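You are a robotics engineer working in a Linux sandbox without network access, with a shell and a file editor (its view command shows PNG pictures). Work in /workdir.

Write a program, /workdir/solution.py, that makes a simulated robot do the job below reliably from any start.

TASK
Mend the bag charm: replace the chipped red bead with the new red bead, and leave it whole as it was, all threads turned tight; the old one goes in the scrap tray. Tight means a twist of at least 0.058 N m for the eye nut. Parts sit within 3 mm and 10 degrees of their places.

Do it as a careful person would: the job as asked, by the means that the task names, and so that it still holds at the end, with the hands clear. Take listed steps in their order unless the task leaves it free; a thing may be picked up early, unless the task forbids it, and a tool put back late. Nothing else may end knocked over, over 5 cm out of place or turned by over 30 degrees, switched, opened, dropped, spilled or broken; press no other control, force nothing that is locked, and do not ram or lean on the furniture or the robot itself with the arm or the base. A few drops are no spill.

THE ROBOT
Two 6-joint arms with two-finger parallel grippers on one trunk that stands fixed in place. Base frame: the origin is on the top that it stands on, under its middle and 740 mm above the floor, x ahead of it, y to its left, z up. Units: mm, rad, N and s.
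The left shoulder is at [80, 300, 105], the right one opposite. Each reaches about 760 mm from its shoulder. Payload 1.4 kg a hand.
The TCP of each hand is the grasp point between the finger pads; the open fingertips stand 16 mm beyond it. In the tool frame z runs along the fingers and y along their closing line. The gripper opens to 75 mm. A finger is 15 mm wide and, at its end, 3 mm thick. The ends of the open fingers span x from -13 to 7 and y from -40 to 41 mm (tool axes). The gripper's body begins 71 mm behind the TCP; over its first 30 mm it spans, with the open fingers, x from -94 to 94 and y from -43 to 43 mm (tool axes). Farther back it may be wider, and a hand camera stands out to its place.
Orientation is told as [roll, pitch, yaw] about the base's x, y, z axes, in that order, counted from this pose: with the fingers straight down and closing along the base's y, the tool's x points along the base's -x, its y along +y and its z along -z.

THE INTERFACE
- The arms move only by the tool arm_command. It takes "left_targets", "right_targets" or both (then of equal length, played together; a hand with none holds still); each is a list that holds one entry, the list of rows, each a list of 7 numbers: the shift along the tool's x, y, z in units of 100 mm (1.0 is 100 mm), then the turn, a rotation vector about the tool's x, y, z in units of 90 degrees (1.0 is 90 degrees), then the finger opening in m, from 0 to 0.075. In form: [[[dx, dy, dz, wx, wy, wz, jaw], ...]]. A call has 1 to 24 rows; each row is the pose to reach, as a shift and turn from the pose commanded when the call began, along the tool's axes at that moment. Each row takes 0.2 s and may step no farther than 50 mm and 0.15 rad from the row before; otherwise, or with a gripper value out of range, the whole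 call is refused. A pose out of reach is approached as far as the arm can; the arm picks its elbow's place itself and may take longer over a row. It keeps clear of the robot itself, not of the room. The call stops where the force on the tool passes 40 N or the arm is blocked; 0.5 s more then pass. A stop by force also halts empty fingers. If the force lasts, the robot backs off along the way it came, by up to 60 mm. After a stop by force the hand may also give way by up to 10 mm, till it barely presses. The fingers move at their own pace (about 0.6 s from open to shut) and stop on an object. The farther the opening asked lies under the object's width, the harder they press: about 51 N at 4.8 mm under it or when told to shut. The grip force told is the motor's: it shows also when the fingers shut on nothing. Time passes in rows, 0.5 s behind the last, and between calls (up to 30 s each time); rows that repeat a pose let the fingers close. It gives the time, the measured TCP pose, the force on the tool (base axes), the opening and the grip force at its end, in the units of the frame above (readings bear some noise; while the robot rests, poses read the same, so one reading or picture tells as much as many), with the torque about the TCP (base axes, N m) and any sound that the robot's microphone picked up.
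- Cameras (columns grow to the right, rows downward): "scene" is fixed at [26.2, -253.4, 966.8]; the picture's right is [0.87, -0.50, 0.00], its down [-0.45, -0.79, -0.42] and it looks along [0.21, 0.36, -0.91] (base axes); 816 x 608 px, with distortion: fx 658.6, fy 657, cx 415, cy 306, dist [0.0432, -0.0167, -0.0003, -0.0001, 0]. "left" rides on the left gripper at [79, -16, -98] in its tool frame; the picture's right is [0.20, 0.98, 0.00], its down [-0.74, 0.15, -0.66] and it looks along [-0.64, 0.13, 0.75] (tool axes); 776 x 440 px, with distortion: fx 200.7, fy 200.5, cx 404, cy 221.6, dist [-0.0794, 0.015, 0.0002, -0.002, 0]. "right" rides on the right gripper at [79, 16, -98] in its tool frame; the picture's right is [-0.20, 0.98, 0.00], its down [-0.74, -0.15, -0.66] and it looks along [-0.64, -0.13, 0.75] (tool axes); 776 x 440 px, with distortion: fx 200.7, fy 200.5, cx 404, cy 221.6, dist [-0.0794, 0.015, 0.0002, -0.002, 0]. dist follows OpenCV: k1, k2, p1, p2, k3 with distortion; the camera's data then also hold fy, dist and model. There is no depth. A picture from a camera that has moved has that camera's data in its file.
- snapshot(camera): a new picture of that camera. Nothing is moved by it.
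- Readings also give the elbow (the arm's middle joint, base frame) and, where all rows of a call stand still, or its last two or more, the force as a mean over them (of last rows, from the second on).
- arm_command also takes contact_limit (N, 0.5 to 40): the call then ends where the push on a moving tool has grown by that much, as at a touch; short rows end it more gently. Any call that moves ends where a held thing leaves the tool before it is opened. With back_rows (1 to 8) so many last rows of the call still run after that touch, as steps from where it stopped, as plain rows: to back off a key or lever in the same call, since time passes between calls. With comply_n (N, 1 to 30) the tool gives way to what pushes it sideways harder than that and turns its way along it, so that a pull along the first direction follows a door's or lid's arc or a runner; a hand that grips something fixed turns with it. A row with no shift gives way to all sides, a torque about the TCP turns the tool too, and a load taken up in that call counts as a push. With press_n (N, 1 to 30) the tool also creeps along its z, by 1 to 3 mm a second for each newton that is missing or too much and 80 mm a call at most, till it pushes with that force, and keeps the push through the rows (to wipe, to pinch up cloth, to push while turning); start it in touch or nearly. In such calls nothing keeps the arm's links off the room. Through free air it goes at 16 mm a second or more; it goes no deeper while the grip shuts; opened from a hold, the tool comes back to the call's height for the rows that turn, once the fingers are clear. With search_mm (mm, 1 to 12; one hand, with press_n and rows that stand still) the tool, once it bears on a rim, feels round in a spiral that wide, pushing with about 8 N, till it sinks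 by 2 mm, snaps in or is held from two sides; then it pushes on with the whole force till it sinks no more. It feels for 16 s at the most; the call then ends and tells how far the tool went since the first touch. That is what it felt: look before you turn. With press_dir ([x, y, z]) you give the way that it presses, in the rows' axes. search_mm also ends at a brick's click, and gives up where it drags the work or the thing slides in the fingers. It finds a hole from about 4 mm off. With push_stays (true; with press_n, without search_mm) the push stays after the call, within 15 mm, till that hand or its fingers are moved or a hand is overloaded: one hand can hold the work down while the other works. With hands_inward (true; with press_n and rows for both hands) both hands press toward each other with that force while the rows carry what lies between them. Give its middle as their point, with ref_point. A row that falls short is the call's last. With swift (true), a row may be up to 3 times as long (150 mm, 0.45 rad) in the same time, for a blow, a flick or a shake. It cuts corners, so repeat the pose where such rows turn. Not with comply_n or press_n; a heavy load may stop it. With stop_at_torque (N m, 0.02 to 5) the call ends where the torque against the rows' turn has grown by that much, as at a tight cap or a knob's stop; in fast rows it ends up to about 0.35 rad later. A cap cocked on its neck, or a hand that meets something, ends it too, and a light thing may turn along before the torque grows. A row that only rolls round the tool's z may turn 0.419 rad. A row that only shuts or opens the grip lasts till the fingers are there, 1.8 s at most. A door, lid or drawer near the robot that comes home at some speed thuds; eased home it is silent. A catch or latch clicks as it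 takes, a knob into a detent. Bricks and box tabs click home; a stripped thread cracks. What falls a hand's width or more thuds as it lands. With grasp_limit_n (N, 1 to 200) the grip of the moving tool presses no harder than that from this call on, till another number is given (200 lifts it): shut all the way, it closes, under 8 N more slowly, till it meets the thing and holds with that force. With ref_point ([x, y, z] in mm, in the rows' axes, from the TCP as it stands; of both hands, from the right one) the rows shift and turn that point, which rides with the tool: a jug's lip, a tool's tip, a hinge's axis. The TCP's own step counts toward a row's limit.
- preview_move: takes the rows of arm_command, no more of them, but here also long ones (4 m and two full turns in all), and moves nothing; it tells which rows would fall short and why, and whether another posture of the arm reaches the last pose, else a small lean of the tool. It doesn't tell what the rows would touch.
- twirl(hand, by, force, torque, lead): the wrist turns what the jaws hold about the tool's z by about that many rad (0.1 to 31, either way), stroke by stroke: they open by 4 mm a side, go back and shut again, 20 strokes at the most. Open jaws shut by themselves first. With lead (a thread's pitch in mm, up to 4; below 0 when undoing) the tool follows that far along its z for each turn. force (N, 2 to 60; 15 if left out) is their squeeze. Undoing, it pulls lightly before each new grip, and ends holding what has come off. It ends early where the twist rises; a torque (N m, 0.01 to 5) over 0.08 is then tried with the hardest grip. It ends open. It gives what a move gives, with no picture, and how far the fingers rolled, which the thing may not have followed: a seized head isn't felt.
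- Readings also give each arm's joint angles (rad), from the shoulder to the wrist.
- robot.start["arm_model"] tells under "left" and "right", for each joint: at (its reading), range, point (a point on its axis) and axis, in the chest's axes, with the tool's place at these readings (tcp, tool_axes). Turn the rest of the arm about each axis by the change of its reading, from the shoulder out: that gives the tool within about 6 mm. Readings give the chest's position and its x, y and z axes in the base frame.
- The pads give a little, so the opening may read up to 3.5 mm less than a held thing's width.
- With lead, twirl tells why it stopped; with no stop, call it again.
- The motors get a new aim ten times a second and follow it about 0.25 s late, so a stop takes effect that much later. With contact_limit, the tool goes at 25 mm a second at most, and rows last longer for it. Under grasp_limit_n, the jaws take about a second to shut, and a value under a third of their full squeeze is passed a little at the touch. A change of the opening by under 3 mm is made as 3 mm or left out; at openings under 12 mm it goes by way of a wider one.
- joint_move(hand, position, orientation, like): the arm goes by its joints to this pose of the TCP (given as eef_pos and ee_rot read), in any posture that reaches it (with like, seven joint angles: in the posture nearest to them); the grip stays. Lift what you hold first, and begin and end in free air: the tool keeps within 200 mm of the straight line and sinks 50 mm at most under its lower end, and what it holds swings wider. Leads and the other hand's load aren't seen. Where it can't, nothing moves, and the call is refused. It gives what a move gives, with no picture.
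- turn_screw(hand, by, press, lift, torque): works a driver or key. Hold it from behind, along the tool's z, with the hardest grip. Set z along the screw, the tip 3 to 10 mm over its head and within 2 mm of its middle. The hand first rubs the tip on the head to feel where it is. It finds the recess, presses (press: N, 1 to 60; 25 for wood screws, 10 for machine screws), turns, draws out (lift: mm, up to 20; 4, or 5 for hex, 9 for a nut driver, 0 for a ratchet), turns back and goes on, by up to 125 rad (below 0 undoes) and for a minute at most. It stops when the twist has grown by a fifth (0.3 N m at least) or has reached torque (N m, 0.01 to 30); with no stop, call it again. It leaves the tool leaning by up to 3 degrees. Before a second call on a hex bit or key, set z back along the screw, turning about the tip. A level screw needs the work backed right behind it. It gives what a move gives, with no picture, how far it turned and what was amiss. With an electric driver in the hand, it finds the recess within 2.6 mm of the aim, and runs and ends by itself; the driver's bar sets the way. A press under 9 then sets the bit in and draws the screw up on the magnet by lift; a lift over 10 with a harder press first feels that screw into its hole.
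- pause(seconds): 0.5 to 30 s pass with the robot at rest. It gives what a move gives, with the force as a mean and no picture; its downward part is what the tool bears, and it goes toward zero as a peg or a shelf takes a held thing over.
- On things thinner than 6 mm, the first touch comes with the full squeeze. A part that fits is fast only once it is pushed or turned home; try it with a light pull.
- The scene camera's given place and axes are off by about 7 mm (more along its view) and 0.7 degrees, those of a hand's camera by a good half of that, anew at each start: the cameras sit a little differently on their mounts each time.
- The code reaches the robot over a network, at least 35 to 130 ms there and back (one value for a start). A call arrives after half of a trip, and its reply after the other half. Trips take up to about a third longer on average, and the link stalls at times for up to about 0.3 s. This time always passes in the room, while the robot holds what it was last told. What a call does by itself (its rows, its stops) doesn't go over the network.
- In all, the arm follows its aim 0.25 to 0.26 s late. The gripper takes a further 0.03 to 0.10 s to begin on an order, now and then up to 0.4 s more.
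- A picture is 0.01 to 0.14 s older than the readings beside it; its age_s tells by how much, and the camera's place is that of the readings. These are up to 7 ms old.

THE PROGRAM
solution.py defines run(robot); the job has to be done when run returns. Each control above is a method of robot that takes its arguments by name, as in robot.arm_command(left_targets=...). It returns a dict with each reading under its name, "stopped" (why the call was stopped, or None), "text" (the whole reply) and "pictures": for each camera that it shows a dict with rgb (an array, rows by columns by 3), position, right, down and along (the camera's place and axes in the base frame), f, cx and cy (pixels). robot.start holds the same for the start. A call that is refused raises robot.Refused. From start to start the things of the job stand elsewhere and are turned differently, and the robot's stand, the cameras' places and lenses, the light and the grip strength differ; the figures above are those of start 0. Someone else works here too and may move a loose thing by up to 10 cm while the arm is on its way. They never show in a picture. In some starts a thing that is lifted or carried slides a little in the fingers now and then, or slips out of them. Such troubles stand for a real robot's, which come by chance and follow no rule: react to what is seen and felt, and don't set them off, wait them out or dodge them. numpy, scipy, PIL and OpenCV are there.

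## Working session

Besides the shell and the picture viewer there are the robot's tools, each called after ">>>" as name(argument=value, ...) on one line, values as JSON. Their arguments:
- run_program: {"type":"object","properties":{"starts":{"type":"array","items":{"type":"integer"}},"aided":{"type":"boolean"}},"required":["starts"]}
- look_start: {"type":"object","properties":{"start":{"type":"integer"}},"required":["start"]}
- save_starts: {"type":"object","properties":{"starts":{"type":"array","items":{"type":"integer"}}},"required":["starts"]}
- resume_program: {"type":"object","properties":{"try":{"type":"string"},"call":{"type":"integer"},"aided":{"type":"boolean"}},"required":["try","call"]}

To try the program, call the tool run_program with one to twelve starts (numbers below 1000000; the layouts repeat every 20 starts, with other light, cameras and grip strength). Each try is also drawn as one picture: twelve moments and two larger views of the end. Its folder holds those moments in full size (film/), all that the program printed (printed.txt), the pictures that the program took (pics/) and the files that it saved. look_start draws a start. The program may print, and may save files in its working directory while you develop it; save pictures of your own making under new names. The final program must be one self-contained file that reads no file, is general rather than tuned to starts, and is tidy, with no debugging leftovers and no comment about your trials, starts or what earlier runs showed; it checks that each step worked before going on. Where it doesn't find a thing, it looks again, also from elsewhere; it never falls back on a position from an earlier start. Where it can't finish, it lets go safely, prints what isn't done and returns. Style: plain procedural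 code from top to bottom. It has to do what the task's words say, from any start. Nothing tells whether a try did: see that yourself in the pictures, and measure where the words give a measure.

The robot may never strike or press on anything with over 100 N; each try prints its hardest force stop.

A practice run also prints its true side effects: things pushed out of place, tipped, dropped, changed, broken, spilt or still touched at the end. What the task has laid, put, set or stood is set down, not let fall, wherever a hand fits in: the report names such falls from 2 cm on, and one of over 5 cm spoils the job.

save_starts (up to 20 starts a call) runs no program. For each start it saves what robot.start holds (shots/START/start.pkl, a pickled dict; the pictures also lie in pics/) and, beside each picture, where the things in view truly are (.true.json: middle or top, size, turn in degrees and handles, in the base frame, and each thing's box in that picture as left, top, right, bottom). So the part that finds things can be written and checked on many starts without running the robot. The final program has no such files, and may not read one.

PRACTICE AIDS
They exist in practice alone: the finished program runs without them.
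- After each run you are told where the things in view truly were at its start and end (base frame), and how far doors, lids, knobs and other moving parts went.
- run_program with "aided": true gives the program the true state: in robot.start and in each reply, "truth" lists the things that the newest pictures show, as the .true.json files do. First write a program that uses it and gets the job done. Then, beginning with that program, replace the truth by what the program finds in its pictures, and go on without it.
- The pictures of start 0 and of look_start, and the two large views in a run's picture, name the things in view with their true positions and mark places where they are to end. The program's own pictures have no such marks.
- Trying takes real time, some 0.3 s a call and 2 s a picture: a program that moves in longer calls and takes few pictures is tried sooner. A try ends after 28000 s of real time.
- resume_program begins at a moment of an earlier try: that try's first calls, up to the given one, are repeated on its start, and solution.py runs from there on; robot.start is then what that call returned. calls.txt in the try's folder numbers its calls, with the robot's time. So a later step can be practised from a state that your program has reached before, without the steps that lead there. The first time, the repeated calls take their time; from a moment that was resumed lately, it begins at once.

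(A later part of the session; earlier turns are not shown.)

```bash
cd /workdir/dev; wc -l c1.py c2.py devtools.py; cat c1.py
```

```text
  592 c1.py
  592 c2.py
   69 devtools.py
 1253 total
import cv2
import numpy as np
from scipy.spatial.transform import Rotation

HANDS = ("left", "right")
JOINTS = [0, 1, 3, 4, 5, 6]
FINGERS_DOWN = np.diag([-1.0, 1.0, -1.0])
UP = np.array([0.0, 0.0, 1.0])
DEG = np.pi / 180

# Spread of the arm's errors: joint zeros, base tilt, base shift, then the play of the moment.
PLAY = np.r_[[0.9] * 3, [0.25 * DEG] * 3]
ERROR_SPREAD = np.r_[1 * DEG, 1.5 * DEG, 1.5 * DEG, [3 * DEG] * 3, 1 * DEG, 1 * DEG, 3 * DEG, 25, 25, 8, PLAY]

job = {}
arms = {}


# ---------------------------------------------------------------- shapes

def turn(vector):
    return cv2.Rodrigues(np.asarray(vector, float))[0]


def turn_of(matrix):
    return Rotation.from_matrix(matrix).as_rotvec()


def wrap(angle, period=2 * np.pi):
    return (angle + period / 2) % period - period / 2


def unit(vector):
    return vector / (np.linalg.norm(vector, axis=-1, keepdims=True) + 1e-12)


def level(vector):
    return vector * [1, 1, 0]


def apart(a, b):
    """Distance as seen from above."""
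    return np.linalg.norm(level(a - b), axis=-1)


def heading(yaw):
    return np.array([np.cos(yaw), np.sin(yaw), 0.0])


def yaw_of(vector):
    return np.arctan2(vector[1], vector[0])


def attitude(yaw, tilt):
    """Tool axes with the fingers leaning from straight down toward the heading yaw."""
    return turn(UP * yaw) @ turn([0, -tilt, 0]) @ FINGERS_DOWN


def lathe(profile, sides=32):
    a = np.arange(sides) * 2 * np.pi / sides
    return np.concatenate([np.c_[r * np.cos(a), r * np.sin(a), np.full(sides, z)] for r, z in profile])


def bead_shape(width, height):
    a = np.linspace(-1, 1, 11) * np.arcsin(height / width)
    return lathe(zip(width / 2 * np.cos(a), width / 2 * np.sin(a)))


def box_shape(length, width, *heights):
    return np.array([[x * length / 2, y * width / 2, z] for x in (-1, 1) for y in (-1, 1) for z in heights])


def finger_shapes(opening, colour=None):
    """Each fingertip and, never matched but hiding what lies behind, the rest of that finger."""
    tip = [(7, 0, 14.7), (7, 2.1, 14.7), (5.7, 0, 16), (5.7, 1.7, 16), (-4.1, 0, 16), (-4.1, 1.7, 16),
           (8.3, 0.2, 4), (8.3, 3.5, 4), (-17, 0.2, 4), (-17, 3, 4)]
    rest = [(8.5, -0.5, 5), (8.5, 5, 5), (-17, -0.5, 5), (-17, 5, 5),
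            (22, -0.5, -60), (22, 25, -60), (-55, -0.5, -40), (-55, 12, -40)]
    return [(np.array([[x, side * (opening / 2 + y), z] for x, y, z in points]), shade)
            for points, shade in ((tip, colour), (rest, None)) for side in (-1, 1)]


HOLDER = ([(box_shape(79.7, 120, 0.5, 7.1), "teal")]
          + [(lathe([(3.5, 7.1), (3.5, 7.5)], 16) + [x, y, 0], "steel") for x in (-28, 28) for y in (-48, 48)]
          + [(box_shape(39.5, 39.5, 7.1, 32.4), None), (box_shape(39, 39, 32.9), "steel")])
KEPT_BEADS = [(bead_shape(21, 17) + 49.3 * UP, "brown"), (bead_shape(23.8, 19.9) + 68.1 * UP, "teal"),
              (bead_shape(17.7, 9) + 83.1 * UP, "brass")]
RING = lathe([(8.35 + 1.5 * np.cos(a), 1.5 * np.sin(a)) for a in np.linspace(-1.57, 1.57, 5)])[:, [0, 2, 1]]
# Shapes are given about the point that the fingers take: a bead's middle, the middle of the nut's eye.
# That point lies foot above the part's underside, seat above the bench when on the bar, and at grip in the tool.
RED_BEAD = dict(width=27, foot=11.3, seat=98.8, hand="right", tilt=28 * DEG, grip=np.array([1, 0, 11.5]),
                shapes=[(bead_shape(26.9, 22.6), "red")])
PARTS = {
    "chipped bead": RED_BEAD,
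    "new bead": RED_BEAD,
    "spacer": dict(width=18, foot=4.5, seat=115.2, hand="left", tilt=20 * DEG, grip=np.array([2.5, 0, 13]),
                   shapes=[(bead_shape(17.7, 9), "brass")]),
    "cream bead": dict(width=21, foot=7.8, seat=127.4, hand="left", tilt=20 * DEG, grip=np.array([1, 0, 12]),
                       shapes=[(bead_shape(20.8, 15.4), "cream")]),
    "eye nut": dict(width=3, foot=21.9, seat=157.7, hand="left", tilt=28 * DEG, grip=np.array([1, 0, 11.5]),
                    shapes=[(lathe([(7.45, -21.9), (7.45, -11)]), "brass"), (RING, "brass")]),
}
TIP = 144.0
TIGHT = 0.11
TRAYS = {"sorting tray": (140, 190), "scrap tray": (85, 100)}
TRAY_FLOOR = 4.0
CELL = 3.0
BENCH = np.stack(np.meshgrid(np.arange(40, 520, CELL), np.arange(-480, 560, CELL), 7.0, indexing="ij"), -1)[:, :, 0]


# ---------------------------------------------------------------- pictures

def pixels(cam, points):
    """Picture places of points given in the camera's own axes."""
    x, y = points[..., 0] / points[..., 2], points[..., 1] / points[..., 2]
    k1, k2, p1, p2, k3 = cam["dist"]
    r2 = x * x + y * y
    gain = 1 + r2 * (k1 + r2 * (k2 + r2 * k3))
    return np.stack([cam["f"] * (x * gain + 2 * p1 * x * y + p2 * (r2 + 2 * x * x)) + cam["cx"],
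                     cam["fy"] * (y * gain + p1 * (r2 + 2 * y * y) + 2 * p2 * x * y) + cam["cy"]], -1)


def sight_line(cam, pixel):
    lens = np.array([[cam["f"], 0, cam["cx"]], [0, cam["fy"], cam["cy"]], [0, 0, 1]])
    flat = cv2.undistortPoints(np.array([[pixel]], float), lens, np.array(cam["dist"], float))[0, 0]
    return unit(np.r_[flat, 1])


def seen_from(cam, bodies):
    return [((points - cam["p"]) @ cam["R"], colour) for points, colour in bodies]


def placed(bodies, p, R):
    return [(points @ R.T + p, colour) for points, colour in bodies]


def sample(image, places):
    places = places.astype(np.float32)
    return cv2.remap(image, places[..., 0], places[..., 1], cv2.INTER_CUBIC, borderMode=cv2.BORDER_REPLICATE)


def balanced(rgb):
    """The picture with exposure and colour cast levelled on the wooden bench."""
    image = cv2.GaussianBlur(rgb.astype(np.float32), (0, 0), 0.6)
    r, g, b = image[:len(image) // 2:3, ::3].reshape(-1, 3).T
    wood = (g > 70) & (r < 250) & (r > 1.06 * g) & (r < 1.34 * g) & (b > 0.62 * g) & (b < 0.88 * g)
    if wood.sum() < 300:
        return image
    return image * np.float32([190 / np.median(r[wood]), 160 / np.median(g[wood]), 120 / np.median(b[wood])])


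def ramp(value, zero, one):
    return np.clip((value - zero) / (one - zero), 0, 1)


def tints(rgb):
    """Brightness, and the shares of red over green and of green over blue."""
    total = rgb[..., 0] + rgb[..., 1] + rgb[..., 2] + 15
    return total, (rgb[..., 0] - rgb[..., 1]) / total, (rgb[..., 1] - rgb[..., 2]) / total


def likeness(rgb, colour):
    r, g = rgb[..., 0], rgb[..., 1]
    total, warm, yellow = tints(rgb)
    if colour == "teal":
        return ramp(-warm, 0, 0.04)
    if colour == "red":
        return ramp(warm, 0.13, 0.22) * ramp(yellow, 0.12, 0.07) * ramp(r, 40, 70)
    if colour == "brass":
        return ramp(yellow, 0.11, 0.16) * ramp(warm, 0.26, 0.2)
    if colour == "cream":
        return ramp(warm + yellow, 0.135, 0.11) * ramp(warm + yellow, 0.025, 0.05) * ramp(total, 190, 250)
    if colour == "steel":
        return ramp(abs(warm + yellow), 0.09, 0.05) * ramp(total, 200, 300)
    if colour == "grey":
        return ramp(warm + yellow, 0.08, 0.04) * ramp(-warm, 0.06, 0.04) * ramp(total, 160, 220)
    if colour == "brown":
        return ramp(warm, 0.08, 0.12) * ramp(r, 150, 120)
    return ramp(np.maximum(r, g), 115, 85) * ramp(abs(warm), 0.12, 0.08)


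def borders(inside, outside, colour):
    """How well (0 to 1) two colours pass for the two sides of an outline."""
    (total, warm, yellow), (other_total, _, other_yellow) = tints(inside), tints(outside)
    if colour == "hole":
        return ramp(other_total / total, 1.0, 1.4)
    if colour == "cream":
        shaded = ramp(warm + yellow, 0.24, 0.19) * ramp(warm + yellow, 0, 0.03) * ramp(total, 90, 130)
        return shaded * (1 - 0.5 * likeness(outside, colour))
    if colour == "brass":
        glint = ramp(total, 480, 560) * ramp(total - other_total, 60, 140)
        return np.maximum(glint, ramp(yellow - other_yellow, 0.015, 0.06) * ramp(yellow, 0.05, 0.09) * ramp(warm, 0.26, 0.2))
    return likeness(inside, colour) * (1 - 0.8 * likeness(outside, colour))


def outlines(cam, bodies):
    """Points along the free outline of each convex body (camera's axes; later ones hide earlier ones)."""
    flats = [(points[:, :2] / np.maximum(points[:, 2:], 1) * cam["f"]).astype(np.float32) for points, _ in bodies]
    hulls = [cv2.convexHull(flat, returnPoints=False)[:, 0] for flat in flats]
    height, width = cam["image"].shape[:2]
    found = []
    for body, (points, colour) in enumerate(bodies):
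        if colour is None or points[:, 2].min() < 20:
            continue
        a, b = hulls[body], np.roll(hulls[body], -1)
        sides = flats[body][b] - flats[body][a]
        run = np.r_[0, np.cumsum(np.linalg.norm(sides, axis=1) + 1e-6)]
        stations = np.arange(0.5, run[-1], max(1.0, run[-1] / 150))
        side = np.searchsorted(run, stations) - 1
        share = (stations - run[side]) / np.diff(run)[side]
        a, b = a[side], b[side]
        flat = flats[body][a] + share[:, None] * sides[side]
        free = np.linalg.norm(flat, axis=1) < 2 * cam["f"]
        for other in range(body + 1, len(bodies)):
            corners = flats[other][hulls[other]]
            outward = unit((np.roll(corners, -1, 0) - corners)[:, ::-1] * [1, -1])
            free &= (flat @ outward.T - (corners * outward).sum(1)).max(1) > 1.5
        share = (share * points[a, 2] / (share * points[a, 2] + (1 - share) * points[b, 2]))[:, None]
        spots = points[a] + share * (points[b] - points[a])
        places = pixels(cam, spots)
        normals = unit(pixels(cam, spots + 0.01 * (points[b] - points[a])) - places)[:, ::-1] * [1, -1]
        free &= (places > 3).all(1) & (places < [width - 4, height - 4]).all(1)
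        if free.any():
            found.append(dict(body=body, colour=colour, a=a[free], b=b[free], share=share[free],
                              places=places[free], normals=normals[free]))
    return found


def nearest_edges(cam, line, reach):
    """For each outline point: how far along its normal an edge of that colour lies, and how clear it is."""
    steps = np.arange(-reach - 2.5, reach + 2.51, 0.5)
    across = line["places"][:, None] + steps[None, :, None] * line["normals"][:, None]
    along = 0.7 * (line["normals"][:, ::-1] * [1, -1])[:, None]
    colours = (sample(cam["image"], across + along) + sample(cam["image"], across - along)) / 2
    light = colours ** 2 / (1.6 * colours.mean((1, 2), keepdims=True) + 10)
    jump = np.linalg.norm(light[:, 6:-2] - light[:, 2:-6], axis=2)
    own = np.maximum(borders(colours[:, :-8], colours[:, 8:], line["colour"]),
                     borders(colours[:, 1:-7], colours[:, 7:-1], line["colour"]))
    before, here, after = jump[:, :-2], jump[:, 1:-1], jump[:, 2:]
    score = here / (here + 25) * own[:, 1:-1] * (here >= before) * (here > after)
    score = score * np.exp(-0.3 * (steps[5:-5] / reach) ** 2)
    best = np.arange(len(score)), score.argmax(1)
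    bend = np.minimum(before[best] - 2 * here[best] + after[best], -1e-6)
    clear = score[best] > 0.15
    return (steps[5:-5][best[1]] + 0.25 * (before[best] - after[best]) / bend) * clear, score[best] * clear


def fit_outlines(scene, start, reaches):
    """Fit unknowns (each counted in its own spread) so that the outlines of scene(x) lie on picture edges.

    scene(x) lists (camera, bodies in its axes). Gives x, its covariance and, for each (view, body),
    the numbers of outline points that matched and that were tried.
    """
    x = np.array(start, float)
    eye = np.eye(len(x))
    for reach in reaches:
        views = scene(x)
        lines = [dict(line, view=k) for k, view in enumerate(views) for line in outlines(*view)]
        if not lines:
            return x, eye, {}

        def along_normals(state):
            out = []
            for line in lines:
                cam, bodies = state[line["view"]]
                points = bodies[line["body"]][0]
                spots = points[line["a"]] + line["share"] * (points[line["b"]] - points[line["a"]])
                out.append((pixels(cam, spots) * line["normals"]).sum(1))
            return np.concatenate(out)

        edges = [nearest_edges(views[line["view"]][0], line, reach) for line in lines]
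        gap, weight = (np.concatenate(column) for column in zip(*edges))
        now = along_normals(views)
        slope = np.stack([(along_normals(scene(x + 1e-4 * e)) - now) * 1e4 for e in eye], 1)
        step = np.zeros(len(x))
        for scale in np.geomspace(reach, max(0.35, reach / 5), 8):
            trust = 4 * weight / (1 + ((slope @ step - gap) / scale) ** 2) ** 2
            stiffness = slope.T @ (slope * trust[:, None]) + eye
            step = np.linalg.solve(stiffness, slope.T @ (trust * gap) - x)
        x = x + step
    matched = np.split((weight > 0) & (abs(slope @ step - gap) < 0.8), np.cumsum([len(e[0]) for e in edges])[:-1])
    job["last_fit"] = (views, lines, edges, matched)  #DEV
    return x, np.linalg.inv(stiffness), {(l["view"], l["body"]): (m.sum(), len(m)) for l, m in zip(lines, matched)}


def matched_share(matches, view, bodies):
    counts = np.sum([(0, 1)] + [matches.get((view, body), (0, 0)) for body in bodies], 0)
    return counts[0] / counts[1]


def best_shift(cam, bodies, span):
    """The shift in pixels that lays the outlines best on edges of their colours."""
    grid = np.arange(-span, span + 1.0, max(1, span // 20))
    shifts = np.stack(np.meshgrid(grid, grid), -1).reshape(-1, 1, 2)
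    total = -0.01 * np.linalg.norm(shifts[:, 0], axis=1)
    for line in outlines(cam, bodies):
        places, normals = shifts + line["places"][::2], (1.5 + span / 40) * line["normals"][::2]
        inside, outside = sample(cam["image"], places - normals), sample(cam["image"], places + normals)
        jump = np.linalg.norm(inside - outside, axis=-1)
        total += (jump / (jump + 40) * borders(inside, outside, line["colour"])).sum(1)
    return shifts[total.argmax(), 0]


# ---------------------------------------------------------------- arms

def read_pose(hand):
    reading = job["reading"]
    return (np.array(reading[hand + "_eef_pos"], float),
            Rotation.from_euler("xyz", reading[hand + "_ee_rot"]).as_matrix() @ FINGERS_DOWN)


def read_joints(hand):
    return np.array(job["reading"][hand + "_joint angles"])[JOINTS]


def opening(hand):
    return job["reading"][hand + "_gripper_width"]


def set_up_arm(hand):
    model, chest = job["reading"]["arm_model"][hand], np.array(job["reading"]["chest position"])
    picture = job["reading"]["pictures"][hand]
    p, R = read_pose(hand)
    lens_axes = Rotation.from_matrix(np.array([picture[k] for k in ("right", "down", "along")]).T).as_matrix()
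    arms[hand] = dict(
        at=np.array(model["at"])[JOINTS], range=np.array(model["range"])[JOINTS],
        points=np.array(model["point"])[JOINTS] + chest, axes=unit(np.array(model["axis"])[JOINTS]),
        tcp=p, tool=R, lens=R.T @ (picture["position"] - p), lens_axes=R.T @ lens_axes,
        error=np.zeros(18), doubt=np.diag(ERROR_SPREAD ** 2), jaw=75.0, held=None)


def links(hand, q):
    """Joint places and axes, and the tool's pose, at these joint angles."""
    arm = arms[hand]
    R, shift, points, axes = np.eye(3), np.zeros(3), [], []
    for point, axis, angle in zip(arm["points"], arm["axes"], q - arm["at"]):
        points.append(R @ point + shift)
        axes.append(R @ axis)
        R = R @ turn(axis * angle)
        shift = points[-1] - R @ point
    return np.array(points), np.array(axes), R @ arm["tcp"] + shift, R @ arm["tool"]


def posture(hand, p, R, q=None):
    """Joint angles for a read pose, and the room left to the nearest joint limit (below 0: out of reach)."""
    arm = arms[hand]
    if q is None:
        q = np.array([0, 0, 1.7, 1.1, 1.57, 0])
        q[0] = arm["axes"][0, 2] * bearing(hand, p)
    for _ in range(25):
        points, axes, tcp, tool = links(hand, q)
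        miss = np.r_[p - tcp, 200 * cv2.Rodrigues(R @ tool.T)[0][:, 0]]
        if np.linalg.norm(miss) < 0.05:
            stretch = q[2] - 15 * DEG
            return q, min(stretch, (q - arm["range"][:, 0]).min(), (arm["range"][:, 1] - q).min())
        slope = np.c_[np.cross(axes, tcp - points), 200 * axes].T
        step = np.linalg.solve(slope.T @ slope + 25 * np.eye(6), slope.T @ miss)
        q = q + step * min(1, 0.5 / abs(step).max())
    return q, -1.0


def bearing(hand, p):
    return yaw_of(p - arms[hand]["points"][0])


def error_map(hand, q):
    """How the arm's errors shift and turn the tool at these joint angles."""
    points, axes, tcp, _ = links(hand, q)
    points, axes = np.r_[points, [[250, 0, 100]] * 3], np.r_[axes, np.eye(3)]
    return np.c_[np.c_[np.cross(axes, tcp - points), axes].T, np.eye(6)[:, :3], np.eye(6)]


def pose(hand):
    """Where the tool truly is, as far as is known."""
    p, R = read_pose(hand)
    error = error_map(hand, read_joints(hand)) @ arms[hand]["error"]
    return p + error[:3], turn(error[3:]) @ R


def as_read(hand, p, R, q=None):
    """What the readings have to be for a true pose, with the joint angles and their room."""
    read_p, read_R = p, R
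    for _ in range(3):
        q, room = posture(hand, read_p, read_R, q)
        error = error_map(hand, q) @ arms[hand]["error"]
        read_p, read_R = p - error[:3], turn(-error[3:]) @ R
    return read_p, read_R, q, room


def take_reading(reply):
    """Keep the new readings; the further an arm went, the less its last look says about its play."""
    before = {hand: read_pose(hand) for hand in HANDS}
    job["reading"] = reply
    for hand in HANDS:
        p, R = read_pose(hand)
        way = np.linalg.norm(p - before[hand][0]) + 150 * np.linalg.norm(turn_of(R @ before[hand][1].T))
        keep = np.r_[np.ones(12), [np.exp(-way / 40)] * 6]
        arm = arms[hand]
        arm["error"] = arm["error"] * keep
        arm["doubt"] = arm["doubt"] * np.outer(keep, keep) + np.diag((1 - keep ** 2) * ERROR_SPREAD ** 2)


def send(hand, goals, jaw=None, pace=35.0, rest=0, **options):
    """Run the tool through read poses at pace mm a row; gives why the robot stopped, or None."""
    arm = arms[hand]
    if jaw is not None:
        arm["jaw"] = float(jaw)
    way = [read_pose(hand)]
    for p, R in goals:
        p0, R0 = way[-1]
        spin = turn_of(R @ R0.T)
        count = max(1, int(np.ceil(max(np.linalg.norm(p - p0), 280 * np.linalg.norm(spin)) / pace)))
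        way += [(p0 + (p - p0) * k / count, turn(spin * k / count) @ R0) for k in range(1, count + 1)]
    way += [way[-1]] * rest
    for first in range(0, len(way) - 1, 24):
        p0, R0 = way[first]
        rows = [[*(R0.T @ (p - p0) / 100), *(turn_of(R0.T @ R) / (np.pi / 2)), arm["jaw"] / 1000]
                for p, R in way[first + 1:first + 25]]
        reply = job["robot"].arm_command(**{hand + "_targets": [np.array(rows).tolist()]}, **options)
        take_reading(reply)
        dev_call(hand, reply)  #DEV
        if reply["stopped"] or "out of reach" in reply["text"]:
            return reply["stopped"] or "out of reach"
    return None


def move(hand, goals, **options):
    """Run the tool through true poses."""
    q, reads = read_joints(hand), []
    for p, R in goals:
        read_p, read_R, q, _ = as_read(hand, p, R, q)
        reads.append((read_p, read_R))
    return send(hand, reads, **options)


def set_jaw(hand, width, **options):
    return send(hand, [read_pose(hand)], jaw=width, **options)


def settle(hand, p, R, within=0.6, tries=6):
    """Work off the joints' friction until the tool stands at a true pose."""
    for _ in range(tries):
        now_p, now_R = pose(hand)
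        if np.linalg.norm(now_p - p) < within and np.linalg.norm(turn_of(R @ now_R.T)) < 0.8 * DEG:
            return True
        move(hand, [(p, R)], pace=15)
    return False


# ---------------------------------------------------------------- looking

def picture(hand):
    cam = dict(job["robot"].snapshot(camera=hand)["pictures"][hand])
    dev_picture(hand, cam)  #DEV
    cam["image"] = balanced(cam["rgb"])
    return mounted(cam, hand, *pose(hand))


def mounted(cam, hand, p, R):
    return dict(cam, p=p + R @ arms[hand]["lens"], R=R @ arms[hand]["lens_axes"])


def own_fingers(hand, colour=None):
    """The hand's fingers in the axes of its own camera."""
    arm = arms[hand]
    return seen_from(dict(p=arm["lens"], R=arm["lens_axes"]), finger_shapes(opening(hand), colour))


def fit_lens_to_fingers(hand, cam):
    """Find from the two fingertips how the camera sits on its mount."""
    fingers = own_fingers(hand, "dark")
    rows, gaps = [], []
    for tip, rest in ((fingers[0], fingers[2]), (fingers[1], fingers[3])):
        shift = best_shift(cam, [tip, rest], 18)
        point = tip[0][0]
        rows.append(np.stack([pixels(cam, point + e) - pixels(cam, point) for e in np.eye(3)], 1))
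        gaps.append(shift)
    start = np.linalg.lstsq(np.vstack(rows), np.concatenate(gaps), rcond=None)[0]

    def scene(x):
        return [(cam, placed(fingers, 4 * x[:3], turn(UP * x[3] * 0.3 * DEG)))]

    x, _, matches = fit_outlines(scene, np.r_[start / 4, 0], [3, 2, 1.5, 1.5])
    dev_fit("fingers", 4 * x[:3], matches)  #DEV
    if min(matched_share(matches, 0, [0]), matched_share(matches, 0, [1])) < 0.6 or abs(x[:3]).max() > 3.5:
        return False
    arm = arms[hand]
    arm["lens_axes"] = arm["lens_axes"] @ turn(-UP * x[3] * 0.3 * DEG)
    arm["lens"] = arm["lens"] - arm["lens_axes"] @ (4 * x[:3])
    return True


def uncovered(cam, bodies):
    """Mask of the picture's pixels that these bodies leave free."""
    mask = np.ones(cam["image"].shape[:2], np.float32)
    for points, _ in seen_from(cam, bodies):
        points = points[points[:, 2] > 0.4 * np.linalg.norm(points, axis=1)]
        if len(points) > 2:
            cv2.fillConvexPoly(mask, cv2.convexHull(np.int32(pixels(cam, points))), 0)
    return mask


def bench_map(cam, colour, hidden):
    """The bench from above, cell by cell: 0.5 where it has that colour, -0.5 where not, 0 where unseen."""
    points = (BENCH - cam["p"]) @ cam["R"]
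    ahead = points[..., 2] > 0.42 * np.linalg.norm(points, axis=-1)
    places = np.float32(pixels(cam, np.where(ahead[..., None], points, UP)))
    seen = ahead * cv2.remap(uncovered(cam, hidden), places[..., 0], places[..., 1], cv2.INTER_NEAREST)
    return np.float32((likeness(sample(cam["image"], places), colour) - 0.5) * seen)


def best_rectangle(like, length, width):
    """Middle and yaw of the rectangle that a bench map fills best, with a clear rim, and whether that convinces."""
    reach = int(np.hypot(length, width) / 2 / CELL) + 8
    x, y = np.mgrid[-reach:reach + 1, -reach:reach + 1] * CELL
    best = -np.inf
    for yaw in np.arange(-90, 90, 4) * DEG:
        beyond = np.maximum(abs(x * np.cos(yaw) + y * np.sin(yaw)) - length / 2,
                            abs(y * np.cos(yaw) - x * np.sin(yaw)) - width / 2)
        inner, rim = beyond <= 0, (beyond > 0) & (beyond <= 15)
        pattern = np.float32(inner / inner.sum() - rim / rim.sum())
        score = cv2.filter2D(like, -1, pattern, borderType=cv2.BORDER_CONSTANT)
        if score.max() > best:
            best, cell, turned, weights = score.max(), np.unravel_index(score.argmax(), score.shape), yaw, abs(pattern)
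    seen = cv2.filter2D(np.float32(like != 0) / 2, -1, weights, borderType=cv2.BORDER_CONSTANT)[cell]
    say("RECT", length, round(best, 2), round(seen, 2))  #DEV
    return level(BENCH[cell]), turned, best > max(0.35, 0.7 * seen)


def on_bar(height):
    return job["holder"] + height * UP


def bar_bodies(names):
    return [body for name in names for body in placed(PARTS[name]["shapes"], on_bar(PARTS[name]["seat"]), np.eye(3))]


def blank(bodies):
    """The same bodies, only to hide what lies behind them."""
    return [(points, None) for points, _ in bodies]


def hand_bodies(hand):
    """What the hand hides: the part in it and its fingers."""
    held = arms[hand]["held"]
    bodies = blank(placed(PARTS[held["name"]]["shapes"], held["p"], held["R"])) if held else []
    return placed(bodies + finger_shapes(opening(hand)), *pose(hand))


def look(hand, steady=True):
    """Take a picture and, where it shows the holder, learn the arm's errors from it.

    The beads that stay on the bar help with that, unless the hand may have moved the bar (not steady).
    """
    arm = arms[hand]
    cam = dict(picture(hand), fixed=False)
    p, R = read_pose(hand)
    effect = error_map(hand, read_joints(hand))
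    doubt = arm["doubt"] + np.diag(np.r_[np.zeros(12), (0.4 * PLAY) ** 2])
    spread = np.linalg.cholesky(effect @ doubt @ effect.T)
    known = effect @ arm["error"]
    marks = placed(HOLDER + (KEPT_BEADS if steady else blank(KEPT_BEADS)), job["holder"], turn(UP * job["holder_yaw"]))
    marks += blank(bar_bodies(job["threaded"]))
    hidden = seen_from(cam, hand_bodies(hand))

    def camera(x):
        error = known + spread @ x
        return mounted(cam, hand, p + error[:3], turn(error[3:]) @ R)

    def scene(x):
        return [(cam, seen_from(camera(x), marks) + hidden)]

    def plate_place(x):
        return pixels(cam, scene(x)[0][1][0][0].mean(0))

    x = np.zeros(6)
    if scene(x)[0][1][0][0][:, 2].min() < 20:
        return cam
    slope = np.stack([plate_place(0.01 * e) - plate_place(x) for e in np.eye(6)], 1) / 0.01
    span = int(np.clip(3 * np.linalg.norm(slope), 5, 60))
    if span > 8:
        bodies = [(points, colour if colour == "teal" else None) for points, colour in scene(x)[0][1]]
        x += np.linalg.pinv(slope) @ best_shift(cam, bodies, span)
    x, cover, matches = fit_outlines(scene, x, [8, 5, 3, 2, 1.5, 1.5] if span > 8 else [4, 2.5, 1.5, 1.5])
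    dev_fit("look " + hand, x, matches)  #DEV
    details = matched_share(matches, 0, range(1, len(HOLDER) + len(KEPT_BEADS)))
    if matches.get((0, 0), (0, 0))[0] < 40 or matched_share(matches, 0, [0]) < 0.6 or details < 0.35:
        return cam
    gain = doubt @ effect.T @ np.linalg.inv(spread).T
    arm["error"] = arm["error"] + gain @ x
    arm["doubt"] = doubt - gain @ (np.eye(6) - cover) @ gain.T
    return dict(camera(x), fixed=True)
```

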